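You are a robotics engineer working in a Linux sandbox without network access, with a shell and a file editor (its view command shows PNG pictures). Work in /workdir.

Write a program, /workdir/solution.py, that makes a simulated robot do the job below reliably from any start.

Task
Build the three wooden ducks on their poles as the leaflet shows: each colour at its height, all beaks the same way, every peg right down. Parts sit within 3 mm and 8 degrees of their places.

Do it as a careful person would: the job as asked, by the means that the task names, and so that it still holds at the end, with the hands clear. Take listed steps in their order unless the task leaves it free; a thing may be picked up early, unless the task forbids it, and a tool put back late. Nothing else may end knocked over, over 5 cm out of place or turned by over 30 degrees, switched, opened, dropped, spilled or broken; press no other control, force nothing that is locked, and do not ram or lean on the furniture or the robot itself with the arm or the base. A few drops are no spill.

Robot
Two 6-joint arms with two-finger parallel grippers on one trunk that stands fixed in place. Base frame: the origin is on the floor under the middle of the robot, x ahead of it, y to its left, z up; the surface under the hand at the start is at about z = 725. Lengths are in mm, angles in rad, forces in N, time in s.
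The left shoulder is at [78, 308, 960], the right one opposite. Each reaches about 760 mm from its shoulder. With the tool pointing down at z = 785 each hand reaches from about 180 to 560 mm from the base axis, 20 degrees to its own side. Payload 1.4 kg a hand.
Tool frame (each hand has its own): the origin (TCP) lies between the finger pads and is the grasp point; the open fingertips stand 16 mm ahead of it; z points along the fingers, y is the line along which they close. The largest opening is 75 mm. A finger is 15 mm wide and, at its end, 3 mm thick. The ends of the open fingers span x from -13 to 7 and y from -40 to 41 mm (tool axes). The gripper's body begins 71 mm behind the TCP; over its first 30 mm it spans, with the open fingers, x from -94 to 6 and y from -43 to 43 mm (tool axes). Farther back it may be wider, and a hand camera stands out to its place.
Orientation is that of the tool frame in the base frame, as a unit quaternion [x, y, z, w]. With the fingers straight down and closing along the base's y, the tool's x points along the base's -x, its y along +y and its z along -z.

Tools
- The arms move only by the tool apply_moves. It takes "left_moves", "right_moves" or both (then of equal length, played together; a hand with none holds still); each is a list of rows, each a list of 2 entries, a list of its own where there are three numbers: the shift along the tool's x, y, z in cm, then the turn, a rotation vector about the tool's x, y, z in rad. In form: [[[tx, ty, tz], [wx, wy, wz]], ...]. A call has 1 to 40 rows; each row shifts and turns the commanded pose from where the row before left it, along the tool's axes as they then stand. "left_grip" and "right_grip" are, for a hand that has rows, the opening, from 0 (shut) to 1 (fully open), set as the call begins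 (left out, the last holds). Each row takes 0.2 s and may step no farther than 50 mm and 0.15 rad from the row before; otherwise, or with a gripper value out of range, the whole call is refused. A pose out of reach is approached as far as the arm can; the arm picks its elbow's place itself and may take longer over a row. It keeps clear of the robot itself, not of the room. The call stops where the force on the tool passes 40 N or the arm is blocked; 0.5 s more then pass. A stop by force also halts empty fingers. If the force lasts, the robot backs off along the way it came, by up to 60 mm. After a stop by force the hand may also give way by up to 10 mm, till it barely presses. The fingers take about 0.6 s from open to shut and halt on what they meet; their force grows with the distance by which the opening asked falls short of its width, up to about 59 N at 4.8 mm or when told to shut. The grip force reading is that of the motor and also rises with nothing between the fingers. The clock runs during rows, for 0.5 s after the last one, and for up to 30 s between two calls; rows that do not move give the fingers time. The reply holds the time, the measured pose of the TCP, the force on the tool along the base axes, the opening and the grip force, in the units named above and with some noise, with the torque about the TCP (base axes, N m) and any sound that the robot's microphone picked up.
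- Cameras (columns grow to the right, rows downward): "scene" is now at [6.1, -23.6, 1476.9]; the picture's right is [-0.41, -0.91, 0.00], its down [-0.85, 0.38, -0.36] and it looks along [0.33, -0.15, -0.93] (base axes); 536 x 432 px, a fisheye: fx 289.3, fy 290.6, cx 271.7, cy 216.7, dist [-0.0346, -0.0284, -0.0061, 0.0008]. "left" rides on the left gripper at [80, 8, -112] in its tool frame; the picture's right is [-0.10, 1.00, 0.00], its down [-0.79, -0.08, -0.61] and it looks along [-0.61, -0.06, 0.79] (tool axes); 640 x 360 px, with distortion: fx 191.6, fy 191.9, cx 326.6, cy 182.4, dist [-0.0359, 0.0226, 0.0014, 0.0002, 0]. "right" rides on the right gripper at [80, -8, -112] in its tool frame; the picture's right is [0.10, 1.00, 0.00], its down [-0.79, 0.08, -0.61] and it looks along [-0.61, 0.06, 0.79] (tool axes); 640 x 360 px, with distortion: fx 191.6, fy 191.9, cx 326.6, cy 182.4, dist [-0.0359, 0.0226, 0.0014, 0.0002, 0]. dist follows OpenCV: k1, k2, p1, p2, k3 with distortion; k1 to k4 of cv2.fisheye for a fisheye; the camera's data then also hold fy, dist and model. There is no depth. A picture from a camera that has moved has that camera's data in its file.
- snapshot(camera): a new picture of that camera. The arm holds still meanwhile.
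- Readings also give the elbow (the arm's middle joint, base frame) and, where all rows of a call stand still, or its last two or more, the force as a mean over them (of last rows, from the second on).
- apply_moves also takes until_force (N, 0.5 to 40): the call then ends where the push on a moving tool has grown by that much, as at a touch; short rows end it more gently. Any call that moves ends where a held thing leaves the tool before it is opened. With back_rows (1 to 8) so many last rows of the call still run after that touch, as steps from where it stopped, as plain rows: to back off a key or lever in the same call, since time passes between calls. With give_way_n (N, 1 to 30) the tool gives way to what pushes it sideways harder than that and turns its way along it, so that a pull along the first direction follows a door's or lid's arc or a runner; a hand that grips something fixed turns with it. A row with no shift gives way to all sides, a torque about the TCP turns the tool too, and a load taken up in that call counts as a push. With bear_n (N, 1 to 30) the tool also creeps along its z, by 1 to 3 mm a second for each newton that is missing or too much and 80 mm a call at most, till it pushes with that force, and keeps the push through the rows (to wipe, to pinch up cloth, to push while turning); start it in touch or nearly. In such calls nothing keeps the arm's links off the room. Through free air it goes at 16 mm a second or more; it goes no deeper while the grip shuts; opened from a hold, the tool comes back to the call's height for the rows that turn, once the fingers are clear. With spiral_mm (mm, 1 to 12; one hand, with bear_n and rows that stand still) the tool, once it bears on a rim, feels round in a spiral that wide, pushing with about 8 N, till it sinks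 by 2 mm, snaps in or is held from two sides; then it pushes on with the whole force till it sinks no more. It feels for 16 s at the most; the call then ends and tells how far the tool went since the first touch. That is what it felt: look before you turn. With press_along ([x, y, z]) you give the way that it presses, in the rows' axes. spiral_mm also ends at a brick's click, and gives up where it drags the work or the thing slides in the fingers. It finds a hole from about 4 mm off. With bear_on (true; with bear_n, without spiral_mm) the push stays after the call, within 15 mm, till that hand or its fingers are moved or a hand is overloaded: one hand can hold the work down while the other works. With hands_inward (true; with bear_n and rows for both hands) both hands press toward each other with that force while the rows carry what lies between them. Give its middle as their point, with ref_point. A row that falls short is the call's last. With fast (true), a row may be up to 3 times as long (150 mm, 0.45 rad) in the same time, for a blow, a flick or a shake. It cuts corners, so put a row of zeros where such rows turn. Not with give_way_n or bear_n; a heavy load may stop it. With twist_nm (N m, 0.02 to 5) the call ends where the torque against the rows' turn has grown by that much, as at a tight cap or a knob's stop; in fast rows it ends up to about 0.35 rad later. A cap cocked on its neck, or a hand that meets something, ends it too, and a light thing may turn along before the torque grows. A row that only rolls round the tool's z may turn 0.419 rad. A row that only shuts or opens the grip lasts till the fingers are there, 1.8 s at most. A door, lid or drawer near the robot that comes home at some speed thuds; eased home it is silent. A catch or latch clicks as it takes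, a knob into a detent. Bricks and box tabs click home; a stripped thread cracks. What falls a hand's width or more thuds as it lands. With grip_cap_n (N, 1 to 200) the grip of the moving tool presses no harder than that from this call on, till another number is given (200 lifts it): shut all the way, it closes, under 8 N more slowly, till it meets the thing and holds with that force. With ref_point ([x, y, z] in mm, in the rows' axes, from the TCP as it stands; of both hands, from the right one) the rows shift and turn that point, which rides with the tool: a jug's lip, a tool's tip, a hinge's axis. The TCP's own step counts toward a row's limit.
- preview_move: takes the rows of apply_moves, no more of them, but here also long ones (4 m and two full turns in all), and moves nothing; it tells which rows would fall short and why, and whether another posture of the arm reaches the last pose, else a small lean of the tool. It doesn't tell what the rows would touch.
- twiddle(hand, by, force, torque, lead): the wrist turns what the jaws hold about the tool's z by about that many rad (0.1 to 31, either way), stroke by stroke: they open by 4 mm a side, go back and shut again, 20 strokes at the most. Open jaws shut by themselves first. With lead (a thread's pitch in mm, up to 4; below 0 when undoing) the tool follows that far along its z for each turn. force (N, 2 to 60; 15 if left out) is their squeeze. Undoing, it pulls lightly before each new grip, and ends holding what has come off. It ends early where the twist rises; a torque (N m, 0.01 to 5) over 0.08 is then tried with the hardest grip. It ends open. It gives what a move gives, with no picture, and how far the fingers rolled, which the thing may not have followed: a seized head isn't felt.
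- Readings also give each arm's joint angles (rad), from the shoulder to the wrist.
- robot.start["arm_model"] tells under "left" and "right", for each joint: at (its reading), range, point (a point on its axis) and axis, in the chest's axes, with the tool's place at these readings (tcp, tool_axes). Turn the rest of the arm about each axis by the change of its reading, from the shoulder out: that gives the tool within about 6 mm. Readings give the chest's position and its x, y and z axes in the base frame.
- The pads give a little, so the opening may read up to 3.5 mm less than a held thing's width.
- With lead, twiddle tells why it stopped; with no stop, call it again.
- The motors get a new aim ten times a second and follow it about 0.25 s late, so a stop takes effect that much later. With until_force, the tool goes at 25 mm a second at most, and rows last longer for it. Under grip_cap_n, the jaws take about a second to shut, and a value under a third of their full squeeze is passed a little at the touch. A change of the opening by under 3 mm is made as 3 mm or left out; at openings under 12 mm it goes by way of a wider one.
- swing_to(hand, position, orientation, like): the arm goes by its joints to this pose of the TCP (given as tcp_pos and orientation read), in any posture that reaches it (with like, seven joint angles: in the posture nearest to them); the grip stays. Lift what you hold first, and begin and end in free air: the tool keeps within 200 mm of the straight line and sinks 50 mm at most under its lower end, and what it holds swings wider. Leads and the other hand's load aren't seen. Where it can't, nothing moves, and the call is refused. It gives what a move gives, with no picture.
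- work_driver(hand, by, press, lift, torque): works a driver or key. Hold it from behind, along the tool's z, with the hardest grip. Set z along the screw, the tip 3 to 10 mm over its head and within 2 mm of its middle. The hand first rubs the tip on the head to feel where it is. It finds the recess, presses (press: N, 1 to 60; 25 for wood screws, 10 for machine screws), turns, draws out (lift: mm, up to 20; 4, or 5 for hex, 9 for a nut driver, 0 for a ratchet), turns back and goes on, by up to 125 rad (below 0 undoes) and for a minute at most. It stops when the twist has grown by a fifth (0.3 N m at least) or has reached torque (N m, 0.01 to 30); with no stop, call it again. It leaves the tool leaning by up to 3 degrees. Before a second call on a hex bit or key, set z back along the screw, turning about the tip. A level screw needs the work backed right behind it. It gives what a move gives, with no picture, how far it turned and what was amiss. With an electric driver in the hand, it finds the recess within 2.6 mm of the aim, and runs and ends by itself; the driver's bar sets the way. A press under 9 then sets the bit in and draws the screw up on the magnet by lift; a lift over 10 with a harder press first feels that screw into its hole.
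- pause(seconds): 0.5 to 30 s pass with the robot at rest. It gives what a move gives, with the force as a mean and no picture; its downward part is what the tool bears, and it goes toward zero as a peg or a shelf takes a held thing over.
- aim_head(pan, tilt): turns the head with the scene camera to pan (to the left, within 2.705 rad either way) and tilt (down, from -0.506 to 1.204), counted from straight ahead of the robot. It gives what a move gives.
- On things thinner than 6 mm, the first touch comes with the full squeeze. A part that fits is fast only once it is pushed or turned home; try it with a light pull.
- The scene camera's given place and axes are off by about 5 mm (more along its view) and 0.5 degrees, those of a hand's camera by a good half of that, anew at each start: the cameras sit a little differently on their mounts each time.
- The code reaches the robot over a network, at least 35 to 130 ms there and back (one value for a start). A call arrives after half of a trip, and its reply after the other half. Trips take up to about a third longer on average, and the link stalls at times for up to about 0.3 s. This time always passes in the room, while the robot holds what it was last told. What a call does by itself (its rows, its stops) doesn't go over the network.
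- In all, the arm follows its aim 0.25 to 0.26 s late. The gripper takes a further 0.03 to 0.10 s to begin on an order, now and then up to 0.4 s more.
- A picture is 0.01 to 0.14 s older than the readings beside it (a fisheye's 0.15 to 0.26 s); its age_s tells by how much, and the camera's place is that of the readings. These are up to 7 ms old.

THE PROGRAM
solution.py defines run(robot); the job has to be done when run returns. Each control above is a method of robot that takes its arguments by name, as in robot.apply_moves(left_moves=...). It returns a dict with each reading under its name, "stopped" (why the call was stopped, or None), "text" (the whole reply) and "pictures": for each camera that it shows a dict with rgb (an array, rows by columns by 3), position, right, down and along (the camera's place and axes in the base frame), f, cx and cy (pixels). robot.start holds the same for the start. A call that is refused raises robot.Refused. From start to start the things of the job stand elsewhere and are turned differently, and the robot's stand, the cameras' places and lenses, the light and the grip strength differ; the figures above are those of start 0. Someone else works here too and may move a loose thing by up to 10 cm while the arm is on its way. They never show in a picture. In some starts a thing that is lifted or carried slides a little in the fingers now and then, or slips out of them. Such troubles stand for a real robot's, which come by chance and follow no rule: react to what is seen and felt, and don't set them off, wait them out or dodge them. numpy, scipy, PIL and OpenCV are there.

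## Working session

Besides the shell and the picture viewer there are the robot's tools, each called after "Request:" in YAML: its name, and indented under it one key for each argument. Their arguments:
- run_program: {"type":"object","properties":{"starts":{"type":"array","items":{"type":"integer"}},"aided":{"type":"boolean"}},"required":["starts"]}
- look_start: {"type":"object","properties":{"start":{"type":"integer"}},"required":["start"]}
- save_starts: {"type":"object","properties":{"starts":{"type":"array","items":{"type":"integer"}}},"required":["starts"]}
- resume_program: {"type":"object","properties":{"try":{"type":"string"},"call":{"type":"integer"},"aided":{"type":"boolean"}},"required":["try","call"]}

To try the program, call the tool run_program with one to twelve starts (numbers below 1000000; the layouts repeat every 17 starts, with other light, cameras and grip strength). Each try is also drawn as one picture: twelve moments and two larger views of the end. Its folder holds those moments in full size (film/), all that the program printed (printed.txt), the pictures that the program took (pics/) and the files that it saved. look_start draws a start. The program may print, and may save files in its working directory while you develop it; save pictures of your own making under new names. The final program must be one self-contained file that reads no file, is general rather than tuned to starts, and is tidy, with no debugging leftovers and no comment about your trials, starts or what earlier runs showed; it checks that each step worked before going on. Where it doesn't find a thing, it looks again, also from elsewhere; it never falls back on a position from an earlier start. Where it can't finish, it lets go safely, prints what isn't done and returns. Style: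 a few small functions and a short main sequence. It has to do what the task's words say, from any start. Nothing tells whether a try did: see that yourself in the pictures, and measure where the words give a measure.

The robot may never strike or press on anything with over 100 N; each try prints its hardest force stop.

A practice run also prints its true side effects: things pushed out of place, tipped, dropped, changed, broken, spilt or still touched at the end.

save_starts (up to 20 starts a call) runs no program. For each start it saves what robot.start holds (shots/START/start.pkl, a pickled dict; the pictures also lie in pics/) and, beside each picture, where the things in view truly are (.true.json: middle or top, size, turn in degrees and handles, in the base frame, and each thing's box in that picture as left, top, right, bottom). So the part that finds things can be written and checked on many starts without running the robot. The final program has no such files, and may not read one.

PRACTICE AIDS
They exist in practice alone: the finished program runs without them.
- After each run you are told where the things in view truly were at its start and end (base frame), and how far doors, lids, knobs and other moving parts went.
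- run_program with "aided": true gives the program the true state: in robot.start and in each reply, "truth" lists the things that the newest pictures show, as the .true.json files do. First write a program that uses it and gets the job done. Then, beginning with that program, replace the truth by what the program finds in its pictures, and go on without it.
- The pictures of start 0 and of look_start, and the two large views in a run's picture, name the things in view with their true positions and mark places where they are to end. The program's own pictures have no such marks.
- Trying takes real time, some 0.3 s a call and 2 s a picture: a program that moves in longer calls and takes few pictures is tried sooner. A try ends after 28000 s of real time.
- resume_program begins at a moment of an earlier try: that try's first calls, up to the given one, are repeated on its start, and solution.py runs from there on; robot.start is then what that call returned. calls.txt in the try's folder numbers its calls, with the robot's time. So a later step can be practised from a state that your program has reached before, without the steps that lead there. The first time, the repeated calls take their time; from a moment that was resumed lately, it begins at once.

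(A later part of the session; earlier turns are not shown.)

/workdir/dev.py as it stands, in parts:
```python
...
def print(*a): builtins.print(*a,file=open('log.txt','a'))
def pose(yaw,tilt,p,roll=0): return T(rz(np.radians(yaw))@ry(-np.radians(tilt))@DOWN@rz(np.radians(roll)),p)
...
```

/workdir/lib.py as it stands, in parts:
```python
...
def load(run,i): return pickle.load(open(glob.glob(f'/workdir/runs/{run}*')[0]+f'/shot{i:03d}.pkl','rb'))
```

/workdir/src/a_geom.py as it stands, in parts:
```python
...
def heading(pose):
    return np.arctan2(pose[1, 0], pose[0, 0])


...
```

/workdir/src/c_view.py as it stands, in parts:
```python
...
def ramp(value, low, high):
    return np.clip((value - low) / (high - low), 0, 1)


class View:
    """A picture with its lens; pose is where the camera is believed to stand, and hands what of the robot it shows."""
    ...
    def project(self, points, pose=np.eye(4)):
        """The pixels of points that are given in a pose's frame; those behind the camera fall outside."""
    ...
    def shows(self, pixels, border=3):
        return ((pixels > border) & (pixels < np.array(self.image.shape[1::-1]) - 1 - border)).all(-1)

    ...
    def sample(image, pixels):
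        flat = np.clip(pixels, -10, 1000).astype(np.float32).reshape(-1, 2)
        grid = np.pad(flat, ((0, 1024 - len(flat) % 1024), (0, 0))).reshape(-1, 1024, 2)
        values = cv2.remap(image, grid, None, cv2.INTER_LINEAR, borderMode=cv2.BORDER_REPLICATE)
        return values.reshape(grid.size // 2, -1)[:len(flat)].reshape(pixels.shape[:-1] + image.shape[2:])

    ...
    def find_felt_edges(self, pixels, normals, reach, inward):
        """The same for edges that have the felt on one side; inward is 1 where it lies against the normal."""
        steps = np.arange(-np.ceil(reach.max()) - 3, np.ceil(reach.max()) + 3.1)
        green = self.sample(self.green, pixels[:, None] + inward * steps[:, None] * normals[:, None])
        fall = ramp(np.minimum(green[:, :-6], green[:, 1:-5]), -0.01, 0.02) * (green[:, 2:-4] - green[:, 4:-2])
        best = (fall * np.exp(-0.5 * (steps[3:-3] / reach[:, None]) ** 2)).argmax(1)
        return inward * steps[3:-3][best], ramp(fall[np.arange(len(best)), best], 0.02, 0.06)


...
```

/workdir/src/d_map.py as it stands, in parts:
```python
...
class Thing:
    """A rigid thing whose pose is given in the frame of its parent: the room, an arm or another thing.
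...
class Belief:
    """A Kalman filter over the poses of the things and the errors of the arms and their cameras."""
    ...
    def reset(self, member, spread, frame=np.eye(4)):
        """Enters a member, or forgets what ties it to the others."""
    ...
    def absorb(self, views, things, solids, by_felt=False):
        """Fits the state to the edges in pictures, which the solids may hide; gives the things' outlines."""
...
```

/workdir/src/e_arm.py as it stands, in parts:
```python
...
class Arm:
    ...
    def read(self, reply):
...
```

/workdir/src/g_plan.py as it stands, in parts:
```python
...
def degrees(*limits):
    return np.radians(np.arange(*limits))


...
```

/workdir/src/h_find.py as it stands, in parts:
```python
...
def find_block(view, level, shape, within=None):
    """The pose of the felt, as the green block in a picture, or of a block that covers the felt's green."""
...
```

```bash
cd /workdir; cat src/h_find.py src/i_bench.py src/j_work.py; echo ------; cat bak/j_work_old.py; echo -----; cat bak/exp1.py; echo ----; cat exp.py solution.py lib.py lg.sh ov.py
```

```text
# ---------------------------------------------------------------- finding things in pictures

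def find_block(view, level, shape, within=None):
    """The pose of the felt, as the green block in a picture, or of a block that covers the felt's green."""
    grid = np.stack(np.broadcast_arrays(np.arange(150, 900, 4.0), np.arange(-750, 750, 4.0)[:, None], level), -1)
    pixels = view.project(grid)
    mask = (ramp(view.sample(view.green, pixels), -0.01, 0.03) - 0.5) * view.shows(pixels)
    if within is not None:
        mask = -mask * (abs(apply(inverse(within), grid)[..., :2]) < FELT.high[:2] - 10).all(-1)
    half = 4.0 * np.arange(-(shape.radius // 4) - 1, shape.radius // 4 + 2)
    window, best = np.stack(np.broadcast_arrays(half, half[:, None], 0), -1), (-np.inf, None)
    for yaw in degrees(-45, 46, 3):
        inside = (shape.high[:2] - abs(apply(turn(Z, -yaw), window)[..., :2])).min(-1)
        kernel = ramp(inside, -6, 10)
        match = cv2.filter2D(mask, -1, kernel / kernel.sum(), borderType=cv2.BORDER_CONSTANT)
        if match.max() > best[0]:
            best = match.max(), shift(*grid.reshape(-1, 3)[match.argmax(), :2], FELT_Z) @ turn(Z, yaw)
    return best[1] if best[0] > 0.1 else None

# ---------------------------------------------------------------- the robot at its bench

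def note(*words):
    pass


class Part(Thing):
    def __init__(self, name, kind, pose=None):
        super().__init__(name, kind.shape, pose)
        self.kind, self.seat = kind, None

    def depth_bias(self, camera):
        return 0.04 if self.parent and self.parent is camera.parent else 0.008


class Bench:
    """The robot's two arms and all that it knows about the things before it."""

    def __init__(self, robot):
        self.robot, self.belief, self.rng = robot, Belief(), np.random.default_rng(0)
        self.arms = [Arm(robot, self.belief, "left", 1), Arm(robot, self.belief, "right", -1)]
        self.felt, self.stand, self.parts = Thing("felt", FELT), Thing("stand", STAND), []
        self.racks = [Thing("rack", RACK, shift(place), self.felt) for place in RACKS_ON_BOARD]
        self.behind, self.clutter = (Thing("room", shape, np.eye(4), self.felt) for shape in (BEHIND, CLUTTER))

    def things(self):
        """What stands on the board or near it, as far as its place is known."""
        return [self.stand] + self.racks + [part for part in self.parts if part.pose is not None]

    def obstacles(self, *without, balls=None, wary=False):
        things = [t for t in self.things() if t not in without] + [self.behind] + [self.clutter] * wary
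        return Obstacles(self.felt.where(), things, balls)

    def hands(self):
        return [thing for arm in self.arms for thing in arm.fingers + [arm.palm]]

    def other(self, arm):
        return self.arms[arm is self.arms[0]]

    def held(self, arm):
        return [part for part in self.parts if part.parent is arm]

    def carried(self, arm, opening=0):
        """Balls, in the tool's frame, that cover a hand and what it holds."""
        return np.vstack([hand_balls(arm.side, max(arm.width, opening))] + [shape_balls(p.shape, p.pose) for p in self.held(arm)])

    def find_board(self):
        """Finds the felt and the stand with the head's camera."""
        for pan, tilt in ((0, 1.1), (0.25, 1.0), (-0.25, 1.0), (0, 0.85)):
            self.robot.aim_head(pan=pan, tilt=tilt)
            self.robot.pause(seconds=0.5)
            view = View(self.robot.snapshot(camera="scene")["pictures"]["scene"])
            view.camera = Thing("camera", None, view.pose)
            felt = find_block(view, FELT_Z, FELT)
            stand = None if felt is None else find_block(view, FELT_Z + STAND_HEIGHT / 2, STAND, felt)
            if stand is not None:
                self.felt.pose, self.stand.pose = felt, stand
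                self.belief.reset(self.felt, [8, 8, 0, 0, 0, 0.03])
                self.belief.reset(self.stand, [8, 8, 0, 0, 0, 0.05])
                self.belief.absorb([view], [self.felt, self.stand], [self.stand], by_felt=True)
                self.belief.reset(self.felt, [1, 1, 0, 0, 0, 0.003])
                self.belief.reset(self.stand, [4, 4, 0, 0, 0, 0.02])
                return
        raise Mishap("the board with the stand was not found")

    def fit(self, views, extra=()):
        fixed, solids = [self.felt, self.stand] + self.racks, self.things() + self.hands()
        link = self.belief.seen_from(views[0].camera, self.felt)[1]
        if np.diag(link @ self.belief.cov @ link.T)[3:].max() > 0.012 ** 2:
            self.belief.absorb(views, fixed, solids, by_felt=True)
        outlines = self.belief.absorb(views, [self.felt] + self.things() + list(extra), solids)
        return {thing: agreement(seen) for thing, seen in outlines.items()}

    def look(self, arms, extra=()):
        """Takes a picture with each of these arms, learns from them and tells how well they show each thing."""
        self.views = [arm.photograph() for arm in arms]
        scores = self.fit(self.views, extra)
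        for view in self.views:
            view.hands = [(t.shape, t.where(), t.blur) for t in self.hands()]
        return scores

    def travel(self, arm, joints, opening=None, wary=False):
        """Takes an arm to a posture by a clear way, and the other arm out of the way first."""
        other = self.other(arm)
        if abs(other.joints - other.parking).max() > 0.2:
            self.follow_route(other, other.parking, wary=wary)
        self.follow_route(arm, joints, opening, wary)

    def follow_route(self, arm, joints, opening=None, wary=False):
        other, held = self.other(arm), self.held(arm)
        obstacles = self.obstacles(*held, balls=robot_balls(other, other.joints, self.carried(other)), wary=wary)
        route = find_route(arm, joints, self.carried(arm, opening or 0), obstacles, self.rng)
        if not arm.aim_known:
            arm.swing(arm.joints)
        arm.play([q for q in route for _ in range(2)], opening)
        arm.sag, arm.sway = np.zeros(6), None
        for part in held:
            self.belief.loosen(part, [0.4, 0.05, 0.4, 0.002, 0.02, 0.002], inverse(part.pose) @ IN_GRIP)

    def reach(self, arm, pose, opening=None):
        self.travel(arm, arm.joints_for(pose)[0], opening)

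    def survey(self, points):
        """Looks down on each point of the board with the nearer arm, from a new side each time; gives the pictures."""
        views = []
        for point in apply(self.felt.where(), points):
            arm, eyes = self.arms[int(point[1] < self.felt.where()[1, 3] / 2)], [view.pose[:3, 3] for view in views[-2:]]
            postures = lookouts(arm, point, eyes, True, self.obstacles(wary=True), self.obstacles(self.stand), self.rng)
            for joints in itertools.islice(postures, 4):
                with contextlib.suppress(NoWay):
                    self.travel(arm, joints, 75, wary=True)
                    self.look([arm], arm.fingers)
                    views += self.views
                    break
        return views


SURVEY = [(x, side * y, 20) for side in (-1, 1) for x, y in ((-60, 150), (-40, 380), (-120, 380), (-100, 280), (-100, 130), (20, 200))]

IN_GRIP = shift(0, 0, FINGERTIP - 6)
------

# ---------------------------------------------------------------- handling the parts

SQUEEZE, PRESS = 30, 1.2
IN_GRIP = shift(0, 0, FINGERTIP - 6)


def note(*words):
    pass


class Part(Thing):
    def __init__(self, name, kind, pose):
        super().__init__(name, kind.shape, pose)
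        self.kind, self.seat = kind, None

    def depth_bias(self, camera):
        return 0.04 if self.parent is camera.parent else 0.008


class Bench:
    """The robot's two arms and all that it knows about the things before it."""

    def __init__(self, robot):
        self.robot, self.belief, self.rng = robot, Belief(), np.random.default_rng(0)
        self.arms = [Arm(robot, self.belief, "left", 1), Arm(robot, self.belief, "right", -1)]
        self.felt, self.stand, self.racks, self.parts = None, None, [], []

    def things(self):
        return [self.stand] + self.racks + self.parts

    def obstacles(self, *without, balls=None):
        return Obstacles(self.felt.where(), [t for t in self.things() if t not in without], balls)

    def other(self, arm):
        return self.arms[arm is self.arms[0]]

    def carried(self, arm, opening=0):
        """Balls, in the tool's frame, that cover a hand and what it holds."""
        return np.vstack([hand_balls(arm.side, max(arm.width, opening))] + [shape_balls(p.shape, p.pose) for p in self.held(arm)])

    def blockers(self):
        return ([(t, t.shape, t.where(), -0.05) for t in self.things()]
                + [(t, t.shape, t.where(), 1.0) for arm in self.arms for t in arm.fingers + [arm.palm]])

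    def look(self, arm, fingers=False):
        """Takes a picture with an arm's camera, learns from it and gives the scores of the things that it shows."""
        view, fixed = arm.photograph(), [self.felt, self.stand] + self.racks
        link = self.belief.seen_from(arm.camera, self.felt)[1]
        if np.diag(link @ self.belief.cov @ link.T)[3:].max() > 0.012 ** 2:
            self.belief.absorb(view, arm.camera, fixed, self.blockers, by_felt=True)
        self.view = view
        return self.belief.absorb(view, arm.camera, fixed + self.parts + arm.fingers * fingers, self.blockers)

    def held(self, arm):
        return [part for part in self.parts if part.parent is arm]

    def travel(self, arm, joints, opening=None):
        """Takes an arm to a posture by a clear way, and the other arm out of the way first."""
        other = self.other(arm)
        if abs(other.joints - other.parking).max() > 0.2:
            self.follow_route(other, other.parking)
        self.follow_route(arm, joints, opening)

    def follow_route(self, arm, joints, opening=None):
        other, held = self.other(arm), self.held(arm)
        obstacles = self.obstacles(*held, balls=robot_balls(other, other.joints, self.carried(other)))
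        route = find_route(arm, joints, self.carried(arm, opening or 0), obstacles, self.rng)
        if not arm.aim_known:
            arm.swing(arm.joints)
        arm.play([q for q in route for _ in range(2)], opening)
        arm.sag, arm.sway = np.zeros(6), None
        for part in held:
            self.belief.loosen(part, [0.4, 0.05, 0.4, 0.002, 0.02, 0.002], inverse(part.pose) @ IN_GRIP)

    def post_lookout(self, arm, point, tools, *seen):
        """Brings the other arm's camera where it sees a point, clear of an arm that works at these tool poses."""
        other = self.other(arm)
        middles, radii = robot_balls(arm, arm.joints_for(np.array(tools))[0], self.carried(arm, arm.width + RELEASE_MARGIN))
        obstacles = self.obstacles(balls=(middles.reshape(-1, 3), np.tile(radii, len(tools))))
        screens = self.obstacles(*seen, balls=(middles[0], radii))
        eye = (tools[0] @ arm.camera.pose)[:3, 3]
        for joints in itertools.islice(lookouts(other, point, eye, obstacles, screens, self.rng), 4):
            with contextlib.suppress(NoWay):
                self.follow_route(other, joints)
                note("  lookout", other.camera.where()[:3, 3] - point, "own", eye - point)
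                return [other, arm]
        note("  NO LOOKOUT")
        return [arm]

    def reach(self, arm, pose, opening=None):
        self.travel(arm, arm.joints_for(pose)[0], opening)

    def pick(self, arm, part, skew, grip):
        """Grips a part and lifts it."""
        kind = part.kind
        relative, width = kind.skewed(np.eye(4)[None])[0, skew] @ kind.grips[grip], kind.widths[grip]

        def target(distance):
            return backed_off(part.where() @ relative, distance)

        self.reach(arm, target(APPROACH), width + PICK_MARGIN + SKEW_MARGIN * abs(kind.skews[skew]))
        self.look(arm)
        back = arm.run_up(target(0), (target(25) - target(0))[:3, 3])
        arm.stroke(target(20), back, 0.8)
        self.look(arm)
        for attempt in range(3):
            arm.stroke(target(0), back, 0.6)
            self.look(arm)
            miss = step_between(target(0) @ IN_GRIP, arm.where() @ IN_GRIP)
            note("  grasp miss", miss[:3], np.degrees(miss[3:]))
            if np.linalg.norm(miss[:3]) < 2.0 + attempt / 2:
                break
        self.belief.hang(part, arm)
        arm.grip(0, grip_cap_n=SQUEEZE)
        arm.play([arm.aim] * 2)
        note("  width", arm.width, width)
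        if not -4.5 < arm.width - width < 2.5:
            raise Mishap(f"the fingers did not close on the {part.name}")
        part.pose = squared_up(part.pose, kind, grip)
        self.belief.loosen(part, np.array([0.6, 0.3, 0.6, 0.012, 0.03, 0.012]) * (1 + 6 * abs(kind.skews[skew])),
                           inverse(part.pose) @ IN_GRIP)
        if len(kind.twins) > 1:
            self.belief.loosen(part, [0, 0, 0, 0, 0, 0.04])
        self.look(arm)
        arm.glide(backed_off(arm.where(), APPROACH))

    def put_down(self, arm, part, stop, rest):
        """Lays the held part down, so that it comes to lie in a resting pose."""
        self.reach(arm, backed_off(stop @ inverse(part.pose), APPROACH))
        self.look(arm)
        tool = stop @ inverse(part.pose)
        arm.stroke(shift(0, 0, 12) @ tool, arm.run_up(tool, 20 * Z), 0.8)
        self.look(arm)
        arm.glide(shift(0, 0, FELT_Z - 2 - apply(part.where(), part.shape.corners)[:, 2].min()) @ arm.where(), 3)
        self.look(arm)
        note("  lowest", apply(part.where(), part.shape.corners)[:, 2].min())
        part.pose, part.parent = shift((part.where() - stop)[:3, 3] * (1, 1, 0)) @ rest, None
        self.belief.reset(part, [3, 3, 3, 0.05, 0.05, 0.05])
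        self.let_go(arm)

    def let_go(self, arm):
        arm.grip(arm.width + RELEASE_MARGIN)
        arm.glide(backed_off(arm.where(), APPROACH))

    def insert(self, arm, part, base, seat):
        """Sets the held part into its seat on a base."""
        peg = part.kind.peg

        def place():
            """The seat, turned halfway from how its base stands to how the leaflet has it."""
            pose = base.where() @ seat
            return pose @ turn(step_between(pose, self.stand.where() @ turn(Z, np.pi / 2))[3:] / 2)

        def target(gap):
            return shift(0, 0, peg + gap) @ place() @ inverse(part.pose)

        def offset():
            """From the place where the peg meets the hole to the part."""
            return (part.where() - base.where() @ seat)[:3, 3] - peg * Z

        def twist():
            return np.degrees(step_between(base.where() @ seat, part.where())[3:])

        def look():
            for eye in eyes:
                self.look(eye)

        def landing():
            """How far from the hole the peg would land."""
            return np.linalg.norm(offset() + offset()[2] * slant - search)

        self.reach(arm, target(HOVER))
        eyes = self.post_lookout(arm, place()[:3, 3], [target(3), target(-peg), target(45), backed_off(target(-peg), APPROACH)], part, base)
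        look()
        give, drift = arm.give(apply(part.where(), 0 * X))
        slant, run_up = drift / -drift[2], give * 14 / drift[2]
        note("  drift", drift)
        arm.stroke(shift(-12 * slant) @ target(0), run_up)
        look()
        for attempt in range(8):
            search = self.rng.normal(0, 0.25 * max(attempt - 1, 0), 3) * (1, 1, 0) + self.twist_test(attempt)
            self.settle(base)
            for k in range(8):
                arm.stroke(shift(search - 3.5 * slant) @ target(0), run_up, 0.6 if attempt + k < 2 else 0.35)
                if landing() < 0.7 + 0.1 * k and offset()[2] > 0.5:
                    look()
                    if landing() < 0.8 + 0.1 * k:
                        break
            note("  hover", k, offset(), offset() + offset()[2] * slant, twist())
            arm.lean_on(give * (PRESS + offset()[2] / -drift[2]))
            note("    lean", offset())
            for radius in (2, 3, 3):
                if offset()[2] < -3.5:
                    break
                arm.stir(shift(search) @ target(0), give * PRESS, radius)
                note("    stir", offset())
            self.shake(base)
            look()
            note("    seen", offset(), twist())
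            if offset()[2] < -2.5:
                break
        else:
            raise Mishap(f"the {part.name} does not go in")
        down = shift(0, 0, -peg - offset()[2]) @ arm.where()
        arm.stir(down, give * PRESS, 1.5, 2)
        note("  pressed", offset())
        arm.stir(arm.where(), give * 0.2, 1)
        self.shake(base)
        look()
        note("  seat", offset(), twist(), arm.force)
        self.belief.hang(part, base)
        part.seat = seat
        self.settle(part)
        self.belief.loosen(part, [0, 0, 2, 0, 0, 0.03])
        self.let_go(arm)
        look()
        note("  after", offset(), twist())
        self.settle(part)

    def twist_test(self, attempt):
        return 0

    def chain(self, thing):
        """A set part and the parts under it."""
        return [] if thing is self.stand else [thing] + self.chain(thing.parent)

    def shake(self, thing):
        """Allows for the play of the joints under a push."""
        for part in self.chain(thing):
            self.belief.loosen(part, [0.15, 0.15, 0.1, 0.015, 0.015, 0.02])
        self.belief.loosen(self.stand, [0.4, 0.4, 0, 0, 0, 0.004])

    def settle(self, thing):
        """Left alone, the parts stand upright on their shoulders; only their turn in the holes stays."""
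        for part in self.chain(thing):
            part.pose = part.seat @ turn(Z, np.clip(heading(inverse(part.seat) @ part.pose), -0.07, 0.07))
            self.belief.reset(part, [0.2, 0.2, 0.2, 0.003, 0.003, 0.02])


def squared_up(pose, kind, grip):
    """A part's pose in the tool's frame, once the closing fingers have turned it flat and pushed it to the middle."""
    closing, middle = kind.grips[grip][:3, 1], apply(kind.grips[grip] @ IN_GRIP, 0 * X)
    if len(kind.twins) > 1:
        closing, middle = unit(pose[1, :3] * (1, 1, 0)), middle * Z
    middle_now = apply(pose, middle)
    squaring = Rotation.align_vectors([Y], [pose[:3, :3] @ closing])[0].as_rotvec()
    return shift(middle_now * (1, 0, 1)) @ turn(squaring) @ shift(-middle_now) @ pose
-----
import lib
from lib import *
D=np.radians
lib.note=log
class Rec:
    def __init__(s,r): s.r=r;s.start=r.start;s.Refused=r.Refused;s.last=dict(r.start);s.n=0;s.calls=0;s.truth=None
    def __getattr__(s,k):
        def f(**kw):
            o=getattr(s.r,k)(**kw);s.calls+=1
            if o.get('stopped'): log('STOP',k,o['stopped'])
            if k=='snapshot':
                c=kw['camera'];p=dict(o['pictures'][c]);p['read']={k:v for k,v in s.last.items() if k not in('pictures','text')};p['cam']=c;p['truth']=s.truth=o.get('truth')
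                pickle.dump(p,open(f'shot{s.n:03d}.pkl','wb'));s.n+=1
            else: s.last.update(o)
            return o
        return f
def pose_from(t,K): return shift(t['centre'])@turn(Z,D(t['yaw']+180))@(ON_LEFT if t['tilt']>80 else UPRIGHT)@shift(-K.shape.centre)
class W(Bench):
    def __init__(s,robot):
        super().__init__(robot);s.L,s.R=s.arms;s.watch=[];s.rec=[]
        for a in s.arms: a.swing(a.joints);a.play([a.parking])
        robot.aim_head(pan=0,tilt=1.1);robot.snapshot(camera='scene');tr=robot.truth
        c=[t for t in tr if 'long pole' in t['name']][0]['centre'];x,y=c[0]+100,c[1]+340
        s.felt=Thing('felt',FELT,shift(x,y,734));s.stand=Thing('stand',STAND,shift(x+10,y,734));s.belief.reset(s.stand,[1,1,.2,.001,.001,.005])
        s.racks=[Thing('rack',RACK,shift(x+dx,y-280,734)) for dx in(-100,-25)]
        for t in tr:
            n=t['name'];k=n if 'pole' in n else n.split()[-1]
            if k not in KINDS: continue
            p=Part(n,KINDS[k],pose_from(t,KINDS[k]));s.belief.reset(p,[1,1,.5,.003,.003,.02] if not t['tilt'] else [2,2,2,.2,.2,.1]);s.parts.append(p)
        for a in s.arms[::-1]:
            for x,y,z,yaw,lean in((330,330,1000,-20,10),(380,150,960,-70,25),(330,200,950,40,5),(330,60,930,-15,35),(450,300,950,-100,20)):
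                s.reach(a,shift(x,y*a.side,z)@leaning(D(yaw)*a.side,D(lean)));s.look(a,True)
    def look(s,a,fingers=False):
        b=a.where();sc=super().look(a,fingers)
        log('    shot',s.robot.n-1,a.name[0],a.where()[:3,3]-b[:3,3],' '.join('%s %.2f'%(t.name[:8],k) for t,k in sc.items() if t in s.watch or t is s.felt or t is s.stand))
        s.rec.append(dict(i=s.robot.n-1,arm=a.name,cam=a.camera.where(),things=[(t.name,t.where(),t.parent and t.parent.name,sc.get(t)) for t in s.things()],fingers=[(k,f.where()) for x in s.arms for k,f in zip((-1,1),x.fingers)],palms=[x.where() for x in s.arms]));pickle.dump(s.rec,open('rec.pkl','wb'))
        cv2.imwrite(f'o{s.robot.n-1:03d}.jpg',draw(s.view,list(sc),s.blockers()),[1,92]);return sc
    def bring(s,cand,base,seat):
        kind=cand[0].kind
        for trial in range(5):
            ob=s.obstacles(*(cand if len(cand)==1 else []));P=Plan(s.arms,kind,base.where()@seat,ob)
            for lev in range(3):
                (c,arm,sk,g),p=min([(P.best_pick(p.where(),s.obstacles(p)),p) for p in cand],key=lambda b:b[0][0])
                if c<2+2*lev or lev==2: break
                P.extend(free_rests(kind,s.felt.pose,ob,s.rng))
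            if not np.isfinite(c): raise Mishap('no plan')
            T=p.where()@kind.grips[g];log('PICK',p.name,arm.name,'cost %.1f lev'%c,lev,'skew',kind.skews[sk],'w',kind.widths[g],'z',T[:3,2],'call',s.robot.calls);s.watch=[p,base];cand=[p]
            s.pick(arm,p,sk,g)
            P.obstacles=s.obstacles(p);G=inverse(p.pose)[None];n=len(kind.twins);w=kind.widths[g]
            costs=P.stop_costs(arm,G,w)[:,0]
            k=costs.argmin();log('TO',k,'cost %.1f'%costs[k],P.stops[k][:3,3],'z',(P.stops[k]@G[0])[:3,2],'call',s.robot.calls)
            if not np.isfinite(costs[k]): raise Mishap('no stop')
            if k<n:
                s.belief.hang(p,arm,inverse(kind.twins[k]));s.insert(arm,p,base,seat);return p
            s.put_down(arm,p,P.stops[k],P.rests[k])
            s.look(arm);t=min(s.robot.truth,key=lambda t:np.linalg.norm(apply(p.where(),p.shape.centre)-t['centre']));d=t['centre']-apply(p.where(),p.shape.centre);log('  LAID',d,t['yaw'],t['tilt'],np.degrees(heading(p.pose))+180);p.pose=shift(d)@p.pose;s.belief.loosen(p,[1,1,1,.02,.02,.02])
DUCKS=(('red','short pole',97.2),('blue','middle pole',-97.2),('yellow','long pole',0))
def build(w,ducks=DUCKS,steps=range(4)):
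    top={}
    for step in steps:
        for col,pole,y in ducks:
            k=(pole,'body','neck','head')[step];K=KINDS[k];b=top.get(col,w.stand)
            seat=b.kind.socket if step else shift(0,y,30)@turn(Z,np.pi/2)
            cand=[p for p in w.parts if p.kind is K and p.seat is None and (k!='body' or col in p.name)]
            p=top[col]=w.bring(cand,b,seat);M=p.where();c=apply(M,p.shape.centre);tr=sorted(w.robot.truth or [],key=lambda t:np.linalg.norm(c-t['centre']))[:1]
            log('  ->',p.name,c,'yaw %.1f'%np.degrees(heading(M)),[(t['centre'],t['yaw'],t['tilt']) for t in tr])
    return top
----
import lib
from lib import *
D=np.radians
lib.note=log
class Rec:
    def __init__(s,r): s.r=r;s.start=r.start;s.Refused=r.Refused;s.last=dict(r.start);s.n=0;s.calls=0;s.truth=None
    def __getattr__(s,k):
        def f(**kw):
            o=getattr(s.r,k)(**kw);s.calls+=1
            if o.get('stopped'): log('STOP',k,o['stopped'])
            if k=='snapshot':
                c=kw['camera'];p=dict(o['pictures'][c]);p['read']={k:v for k,v in s.last.items() if k not in('pictures','text')};p['cam']=c;p['truth']=s.truth=o.get('truth')
                pickle.dump(p,open(f'shot{s.n:03d}.pkl','wb'));s.n+=1
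            else: s.last.update(o)
            return o
        return f
REC=[]
_look=Bench.look
def look(s,arms,*a,**k):
    b=[x.where() for x in arms];t0=time.process_time();sc=_look(s,arms,*a,**k);n=s.robot.n-len(arms)
    log('    shot',n,''.join(x.name[0] for x in arms),*[(x.where()[:3,3]-p[:3,3]).round(1) for x,p in zip(arms,b)],' '.join('%s %.2f'%(t.name[:8],v) for t,v in sc.items() if v is not None and (t in getattr(s,'watch',()) or t is s.felt or t is s.stand)),'t %.1f'%(time.process_time()-t0))
    for j,(x,v) in enumerate(zip(arms,s.views)):
        REC.append(dict(i=n+j,arm=x.name,cam=v.pose,felt=s.felt.where(),things=[(t.name,t.where(),t.parent and t.parent.name,sc.get(t)) for t in s.things()],hands=[h[1] for h in v.hands],errors=x.errors))
        cv2.imwrite(f'o{n+j:03d}.jpg',draw(v,[s.felt]+s.things(),s.things()),[1,88])
    pickle.dump(REC,open('rec.pkl','wb'));return sc
Bench.look=look
import sys;sys.path.insert(0,'/workdir')
from exp import *
def run(robot):
    b=Bench(Rec(robot))
    for a in b.arms: a.swing(a.joints);a.play([a.parking])
    b.find_board();log(b.felt.pose[:3,3],np.degrees(heading(b.felt.pose)),b.stand.pose[:3,3],np.degrees(heading(b.stand.pose)))
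    v=b.survey(SURVEY);log(len(v),b.felt.pose[:3,3],np.degrees(heading(b.felt.pose)),b.stand.pose[:3,3],np.degrees(heading(b.stand.pose)))
    for a in b.arms: b.travel(a,a.parking)
import glob,sys,pickle,builtins,os,time
sys.path.insert(0,'/workdir')
for f in sorted(glob.glob('/workdir/src/*.py')): exec(compile(open(f).read(),f,'exec'))
np.set_printoptions(precision=2,suppress=True,linewidth=190)
from plot import *
def log(*a): builtins.print(*a,file=open('log.txt','a'))
def draw(view,things,solids,sc=2):
    im=cv2.resize(np.clip(view.image[:,:,::-1],0,255).astype(np.uint8),None,fx=sc,fy=sc,interpolation=cv2.INTER_CUBIC).copy()
    for t in things:
        o=Outline(view,t.shape,t.where(),view.hands*(t.name!='finger')+[(s.shape,s.where(),s.blur) for s in solids if s is not t])
        for u in (view.project(o.point,t.where())+.5)*sc-.5: cv2.circle(im,tuple(np.round(u*16).astype(int)),9,(255,0,255) if t.name!='finger' else (0,255,255),-1,cv2.LINE_AA,4)
    return im
def load(run,i): return pickle.load(open(glob.glob(f'/workdir/runs/{run}*')[0]+f'/shot{i:03d}.pkl','rb'))
#!/bin/bash
# lg.sh run [grep -v pattern]
grep -v "${2:-shot\|width\|grasp}" /workdir/runs/$1*/log.txt | sed 's/  */ /g; s/\[ /[/g' | cut -c1-${3:-125}
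import sys,cv2,glob,numpy as np
from plot import tile
# ov.py run idxs scale [x0 y0 x1 y1 cols] (coordinates in the original picture)
d=glob.glob(f'/workdir/runs/{sys.argv[1]}*')[0];sc=float(sys.argv[3])/2
b=[2*int(v) for v in sys.argv[4:8]] if len(sys.argv)>7 else [0,0,1280,864];ims=[]
for i in sys.argv[2].split(','):
    im=cv2.resize(cv2.imread(f'{d}/o{int(i):03d}.jpg')[b[1]:b[3],b[0]:b[2]],None,fx=sc,fy=sc,interpolation=cv2.INTER_AREA if sc<1 else cv2.INTER_CUBIC);cv2.putText(im,i,(5,22),0,.7,(0,255,255),2);ims.append(im)
tile(ims,min(len(ims),int(sys.argv[8]) if len(sys.argv)>8 else 2))
```

```bash
cd /workdir; ls shots shots/8 shots/8/pics; cat > t25.py <<'E'
from lib import *
import json
for s in range(17):
    st=pickle.load(open(f'shots/{s}/start.pkl','rb'))
    out=[]
    for c in('scene','left','right'):
        v=View(st['pictures'][c])
        f=glob.glob(f'shots/{s}/**/*scene*.true.json',recursive=True)[0]
        tr=json.load(open(f));tr=tr['things'] if isinstance(tr,dict) else tr
        lp=[t for t in tr if 'long pole' in t['name']]
        if not lp: out.append('no');continue
        c0=lp[0].get('centre',lp[0].get('middle'));bx,by=c0[0]+100,c0[1]+340
        g=np.array([(bx+x,by+y,734) for x in range(-120,121,10) for y in range(-380,381,10)],float)
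        px=v.project(g);ok=v.shows(px)
        if ok.sum()<30: out.append('-');continue
        im=v.sample(v.image,px[ok]);r,gg,b=im.T
        raw=np.minimum(gg-r,1.5*(gg-b))/(gg+r+15)
        k=raw>np.percentile(raw,60)
        out.append('%s %.3f %s'%(c[0],np.median(raw[k]),np.median(im[k],0).round()))
    print(s,out)
E
python3 t25.py
```

```text
shots:
0
1
10
11
12
13
14
15
16
2
3
4
5
6
7
8
9

shots/8:
pics
start.pkl

shots/8/pics:
000_left.json
000_left.png
000_left.true.json
000_right.json
000_right.png
000_right.true.json
000_scene.json
000_scene.png
000_scene.true.json
0 ['s 0.068 [ 98. 113.  90.]', 'l 0.059 [107. 122.  95.]', 'r 0.063 [107. 123.  98.]']
1 ['s 0.055 [74. 81. 68.]', 'l 0.070 [ 97. 107.  90.]', 'r 0.073 [ 91. 105.  82.]']
2 ['s 0.087 [ 95. 113.  93.]', 'l 0.059 [ 96. 110.  89.]', 'r 0.022 [71. 75. 60.]']
3 ['s 0.080 [78. 94. 74.]', 'l 0.055 [ 90. 103.  82.]', 'r 0.060 [79. 91. 71.]']
4 ['s 0.058 [ 94. 107.  83.]', 'l 0.047 [105. 118.  95.]', 'r 0.032 [115. 124.  98.]']
5 ['s 0.084 [71. 84. 68.]', 'l 0.077 [84. 99. 78.]', 'r 0.064 [67. 77. 59.]']
6 ['s 0.028 [93. 99. 75.]', 'l 0.051 [120. 134. 107.]', 'r 0.055 [124. 140. 111.]']
7 ['s 0.061 [83. 95. 76.]', 'l 0.085 [77. 94. 77.]', 'r 0.039 [86. 93. 72.]']
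8 ['s 0.031 [74. 79. 59.]', 'l 0.045 [100. 111.  83.]', 'r 0.030 [77. 83. 58.]']
9 ['s 0.035 [123. 133. 103.]', 'l 0.044 [131. 144. 113.]', 'r 0.043 [113. 124.  98.]']
10 ['s 0.068 [ 95. 110.  87.]', 'l 0.111 [ 79. 102.  84.]', 'r 0.036 [73. 81. 66.]']
11 ['s 0.096 [ 90. 111.  94.]', 'l 0.057 [109. 125.  97.]', 'r 0.048 [83. 92. 73.]']
12 ['s 0.095 [ 92. 113.  92.]', 'l 0.093 [ 83. 102.  85.]', 'r 0.087 [ 87. 105.  86.]']
13 ['s 0.090 [100. 122. 102.]', 'l 0.087 [ 98. 117.  96.]', 'r 0.059 [86. 98. 81.]']
14 ['s 0.062 [104. 119.  98.]', 'l 0.068 [115. 133. 108.]', 'r 0.058 [84. 95. 77.]']
15 ['s 0.089 [71. 87. 70.]', 'l 0.040 [ 98. 108.  81.]', 'r 0.046 [121. 133. 104.]']
16 ['s 0.077 [ 85. 101.  85.]', 'l 0.106 [77. 99. 86.]', 'r 0.092 [48. 59. 48.]']
```

```bash
cd /workdir; python3 - <<'E'
s=open('src/h_find.py').read()
s=s.replace("""    mask = (ramp(view.sample(view.green, pixels), -0.01, 0.03) - 0.5) * view.shows(pixels)
""","""    green = view.sample(view.green, pixels)
    mask = (ramp(green - np.percentile(green, 90), -0.05, -0.015) - 0.5) * view.shows(pixels)
""")
open('src/h_find.py','w').write(s)
s=open('src/c_view.py').read()
s=s.replace("green[:, 1:-5]), -0.01, 0.02)","green[:, 1:-5]), -0.015, 0.015)")
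open('src/c_view.py','w').write(s)
E
cat > t26.py <<'E'
from lib import *
import json
for f in sorted(glob.glob('runs/*/shot000.pkl')):
    p=pickle.load(open(f,'rb'))
    if p['cam']!='scene' or not p.get('truth'): continue
    view=View(p);view.camera=Thing('c',None,view.pose)
    c=[t for t in p['truth'] if 'long pole' in t['name']][0]['centre'];b=np.array([c[0]+100,c[1]+340,734])
    felt=find_block(view,FELT_Z,FELT);stand=None if felt is None else find_block(view,FELT_Z+15,STAND,felt)
    if stand is None: print(f,felt,stand);continue
    F,S=Thing('felt',FELT,felt),Thing('stand',STAND,stand);B=Belief();B.reset(F,[8,8,0,0,0,.03]);B.reset(S,[8,8,0,0,0,.05])
    B.absorb([view],[F,S],[S],by_felt=True)
    print(f,felt[:3,3]-b,stand[:3,3]-b-10*X,'->',F.pose[:3,3]-b,'%.1f'%np.degrees(heading(F.pose)),S.pose[:3,3]-b-10*X,'%.1f'%np.degrees(heading(S.pose)))
E
python3 t26.py
```

```text
runs/006_start17/shot000.pkl [6. 1. 0.] [12. -3.  0.] -> [ 5.64 -0.88  0.  ] -0.2 [ 6.85 -0.77  0.  ] -0.4
runs/006_start8/shot000.pkl [-6. -3.  0.] [4. 1. 0.] -> [-5.14 -2.12  0.  ] 0.2 [-2.44 -0.34  0.  ] 0.2
runs/007_start12/shot000.pkl [2. 1. 0.] [8. 1. 0.] -> [1.4  1.31 0.  ] -0.3 [2.96 1.91 0.  ] -0.3
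runs/007_start2/shot000.pkl [ 0. -1.  0.] [10.  3.  0.] -> [ 0.5  -1.74  0.  ] 0.6 [2.12 0.99 0.  ] 0.2
runs/008_start12/shot000.pkl [2. 1. 0.] [8. 1. 0.] -> [1.44 1.28 0.  ] -0.3 [2.98 1.91 0.  ] -0.4
runs/008_start2/shot000.pkl [ 0. -1.  0.] [10.  3.  0.] -> [ 0.55 -1.55  0.  ] 0.6 [2.18 1.2  0.  ] 0.3
runs/012_start0/shot000.pkl [-2.  1.  0.] [ 4. -3.  0.] -> [-2.4 -3.7  0. ] -0.6 [ 0.31 -1.8   0.  ] -0.6
runs/013_start8/shot000.pkl [-6. -3.  0.] [4. 1. 0.] -> [-4.86 -1.39  0.  ] -0.0 [-2.67 -0.27  0.  ] 0.0
runs/014_start8/shot000.pkl [-6.  1.  0.] [4. 1. 0.] -> [-4.74 -1.24  0.  ] 0.1 [-3.14 -0.03  0.  ] -0.1
runs/015_start13/shot000.pkl [12.  7.  0.] [18.  7.  0.] -> [12.4   9.12  0.  ] 0.3 [15.33  5.82  0.  ] 0.7
runs/015_start8/shot000.pkl [-6. -3.  0.] [0. 1. 0.] -> [-4.63 -1.71  0.  ] 0.0 [-2.08 -0.19  0.  ] 0.2
runs/017_start8/shot000.pkl [-6. -3.  0.] [0. 1. 0.] -> [-4.63 -1.88  0.  ] 0.1 [-2.25 -0.15  0.  ] 0.3
runs/018_start13/shot000.pkl [12.  7.  0.] [22.  7.  0.] -> [12.14  1.84  0.  ] 0.3 [15.94  5.87  0.  ] 0.8
runs/018_start16/shot000.pkl [ 6. 11.  0.] [16.  7.  0.] -> [ 6.81 11.47  0.  ] -0.1 [ 9.25 10.24  0.  ] -0.1
runs/018_start5/shot000.pkl [4. 3. 0.] [10.  3.  0.] -> [5.33 4.51 0.  ] -0.2 [7.1  3.58 0.  ] -0.3
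runs/019_start16/shot000.pkl [ 6. 11.  0.] [16.  7.  0.] -> [ 6.37 11.5   0.  ] -0.2 [ 8.48 10.08  0.  ] -0.1
runs/020_start8/shot000.pkl [-6.  1.  0.] [0. 1. 0.] -> [-4.82 -1.4   0.  ] 0.1 [-2.56  0.18  0.  ] 0.5
runs/021_start13/shot000.pkl [12.  7.  0.] [22.  7.  0.] -> [12.32  9.41  0.  ] 0.3 [15.93  5.75  0.  ] 0.7
runs/023_start13/shot000.pkl [12.  7.  0.] [22.  7.  0.] -> [12.23  9.49  0.  ] 0.4 [15.72  5.93  0.  ] 0.5
runs/024_start13/shot000.pkl [12.  7.  0.] [22.  7.  0.] -> [12.29  9.3   0.  ] 0.4 [15.73  5.97  0.  ] 0.5
```

Request:
run_program:
  starts: [3]
  aided: true

```text
start 3: the program ran to its end; ended at 81 s after 34 calls; force stops 0; side effects: none; picture: runs/025_start3/film.png
truly, at the start (base frame, mm): short pole middle [450.0, -395.0, 783.0], turned -90.0 degrees; red duck body middle [403.0, -10.0, 750.0], turned -147.0 degrees; duck neck middle [399.0, -352.0, 753.0], turned 12.0 degrees; duck head middle [487.0, 178.0, 743.0], turned -158.0 degrees; long pole middle [450.0, -455.0, 813.0], turned -90.0 degrees; yellow duck body middle [590.0, 113.0, 750.0], turned 57.0 degrees; duck neck middle [540.0, -517.0, 762.0], turned 103.0 degrees; duck head middle [591.0, 256.0, 743.0], turned -159.0 degrees; middle pole middle [450.0, -335.0, 798.0], turned -90.0 degrees; blue duck body middle [479.0, 69.0, 750.0], turned -177.0 degrees; duck neck middle [577.0, -423.0, 741.0], turned 82.0 degrees; duck head middle [394.0, 272.0, 734.0], turned 94.0 degrees; duck kit board middle [550.0, -115.0, 736.0], turned -90.0 degrees; walnut stand middle [560.0, -115.0, 749.0], turned -90.0 degrees
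truly, at the end (base frame, mm): short pole middle [450.0, -395.0, 783.0], turned -90.0 degrees; red duck body middle [403.0, -10.0, 750.0], turned -147.0 degrees; duck neck middle [399.0, -352.0, 753.0], turned 12.0 degrees; duck head middle [487.0, 178.0, 743.0], turned -158.0 degrees; long pole middle [450.0, -455.0, 813.0], turned -90.0 degrees; yellow duck body middle [590.0, 113.0, 750.0], turned 57.0 degrees; duck neck middle [540.0, -517.0, 762.0], turned 103.0 degrees; duck head middle [591.0, 256.0, 743.0], turned -159.0 degrees; middle pole middle [450.0, -335.0, 798.0], turned -90.0 degrees; blue duck body middle [479.0, 69.0, 750.0], turned -177.0 degrees; duck neck middle [577.0, -423.0, 741.0], turned 82.0 degrees; duck head middle [394.0, 272.0, 734.0], turned 94.0 degrees
truly, parts that move: ginger sweet carton back flap turns from 0 (shut) to 108 (open) degrees: 106 at the start, 106 to 106 on the way, 106 at the end; ginger sweet carton left flap turns from 0 (shut) to 108 (open) degrees: 100 at the start, 100 to 100 on the way, 100 at the end
```

```bash
cd /workdir; cat runs/025*/log.txt; python3 ov.py 025 1,2,3,4,5,6,7,8,9,10,11,12 0.75 0 0 640 360 3
```

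```text
[ 545.99 -114.08  734.  ] 0.029559801233512557 [ 557.93 -113.07  734.  ] 0.12011867665918793
    shot 1 r [-6.3  5.4  2.2] felt 0.94 stand 0.76 t 0.2
    shot 2 r [-8.6 -7.9 -2.9] felt 0.93 stand 0.51 t 0.3
    shot 3 r [-0.8  2.2 -1.2] felt 0.90 stand 0.75 t 0.2
    shot 4 r [-0.2  0.8  0.5] felt 0.91 stand 0.83 t 0.1
    shot 5 r [0.  1.1 0.3] felt 0.78 stand 0.60 t 0.1
    shot 6 r [-1.1 -0.7  0.9] felt 0.95 stand 0.71 t 0.2
    shot 7 l [-7.8 -2.2  4.2] felt 0.87 stand 0.82 t 0.3
    shot 8 l [-0.  -5.   3.5] felt 0.97 stand 0.18 t 0.2
    shot 9 l [3.  0.5 8. ] felt 0.75 stand 0.50 t 0.2
    shot 10 l [ 0.2  0.8 -0.1] felt 0.98 stand 0.05 t 0.1
    shot 11 l [-1.8  4.  -2.9] felt 0.81 stand 0.73 t 0.2
    shot 12 l [-1.5 -0.2 -2.5] felt 0.55 stand 0.65 t 0.1
12 [ 546.52 -114.13  734.  ] -0.0032760079034074166 [ 556.   -113.62  734.  ] 0.04556619222746987
```

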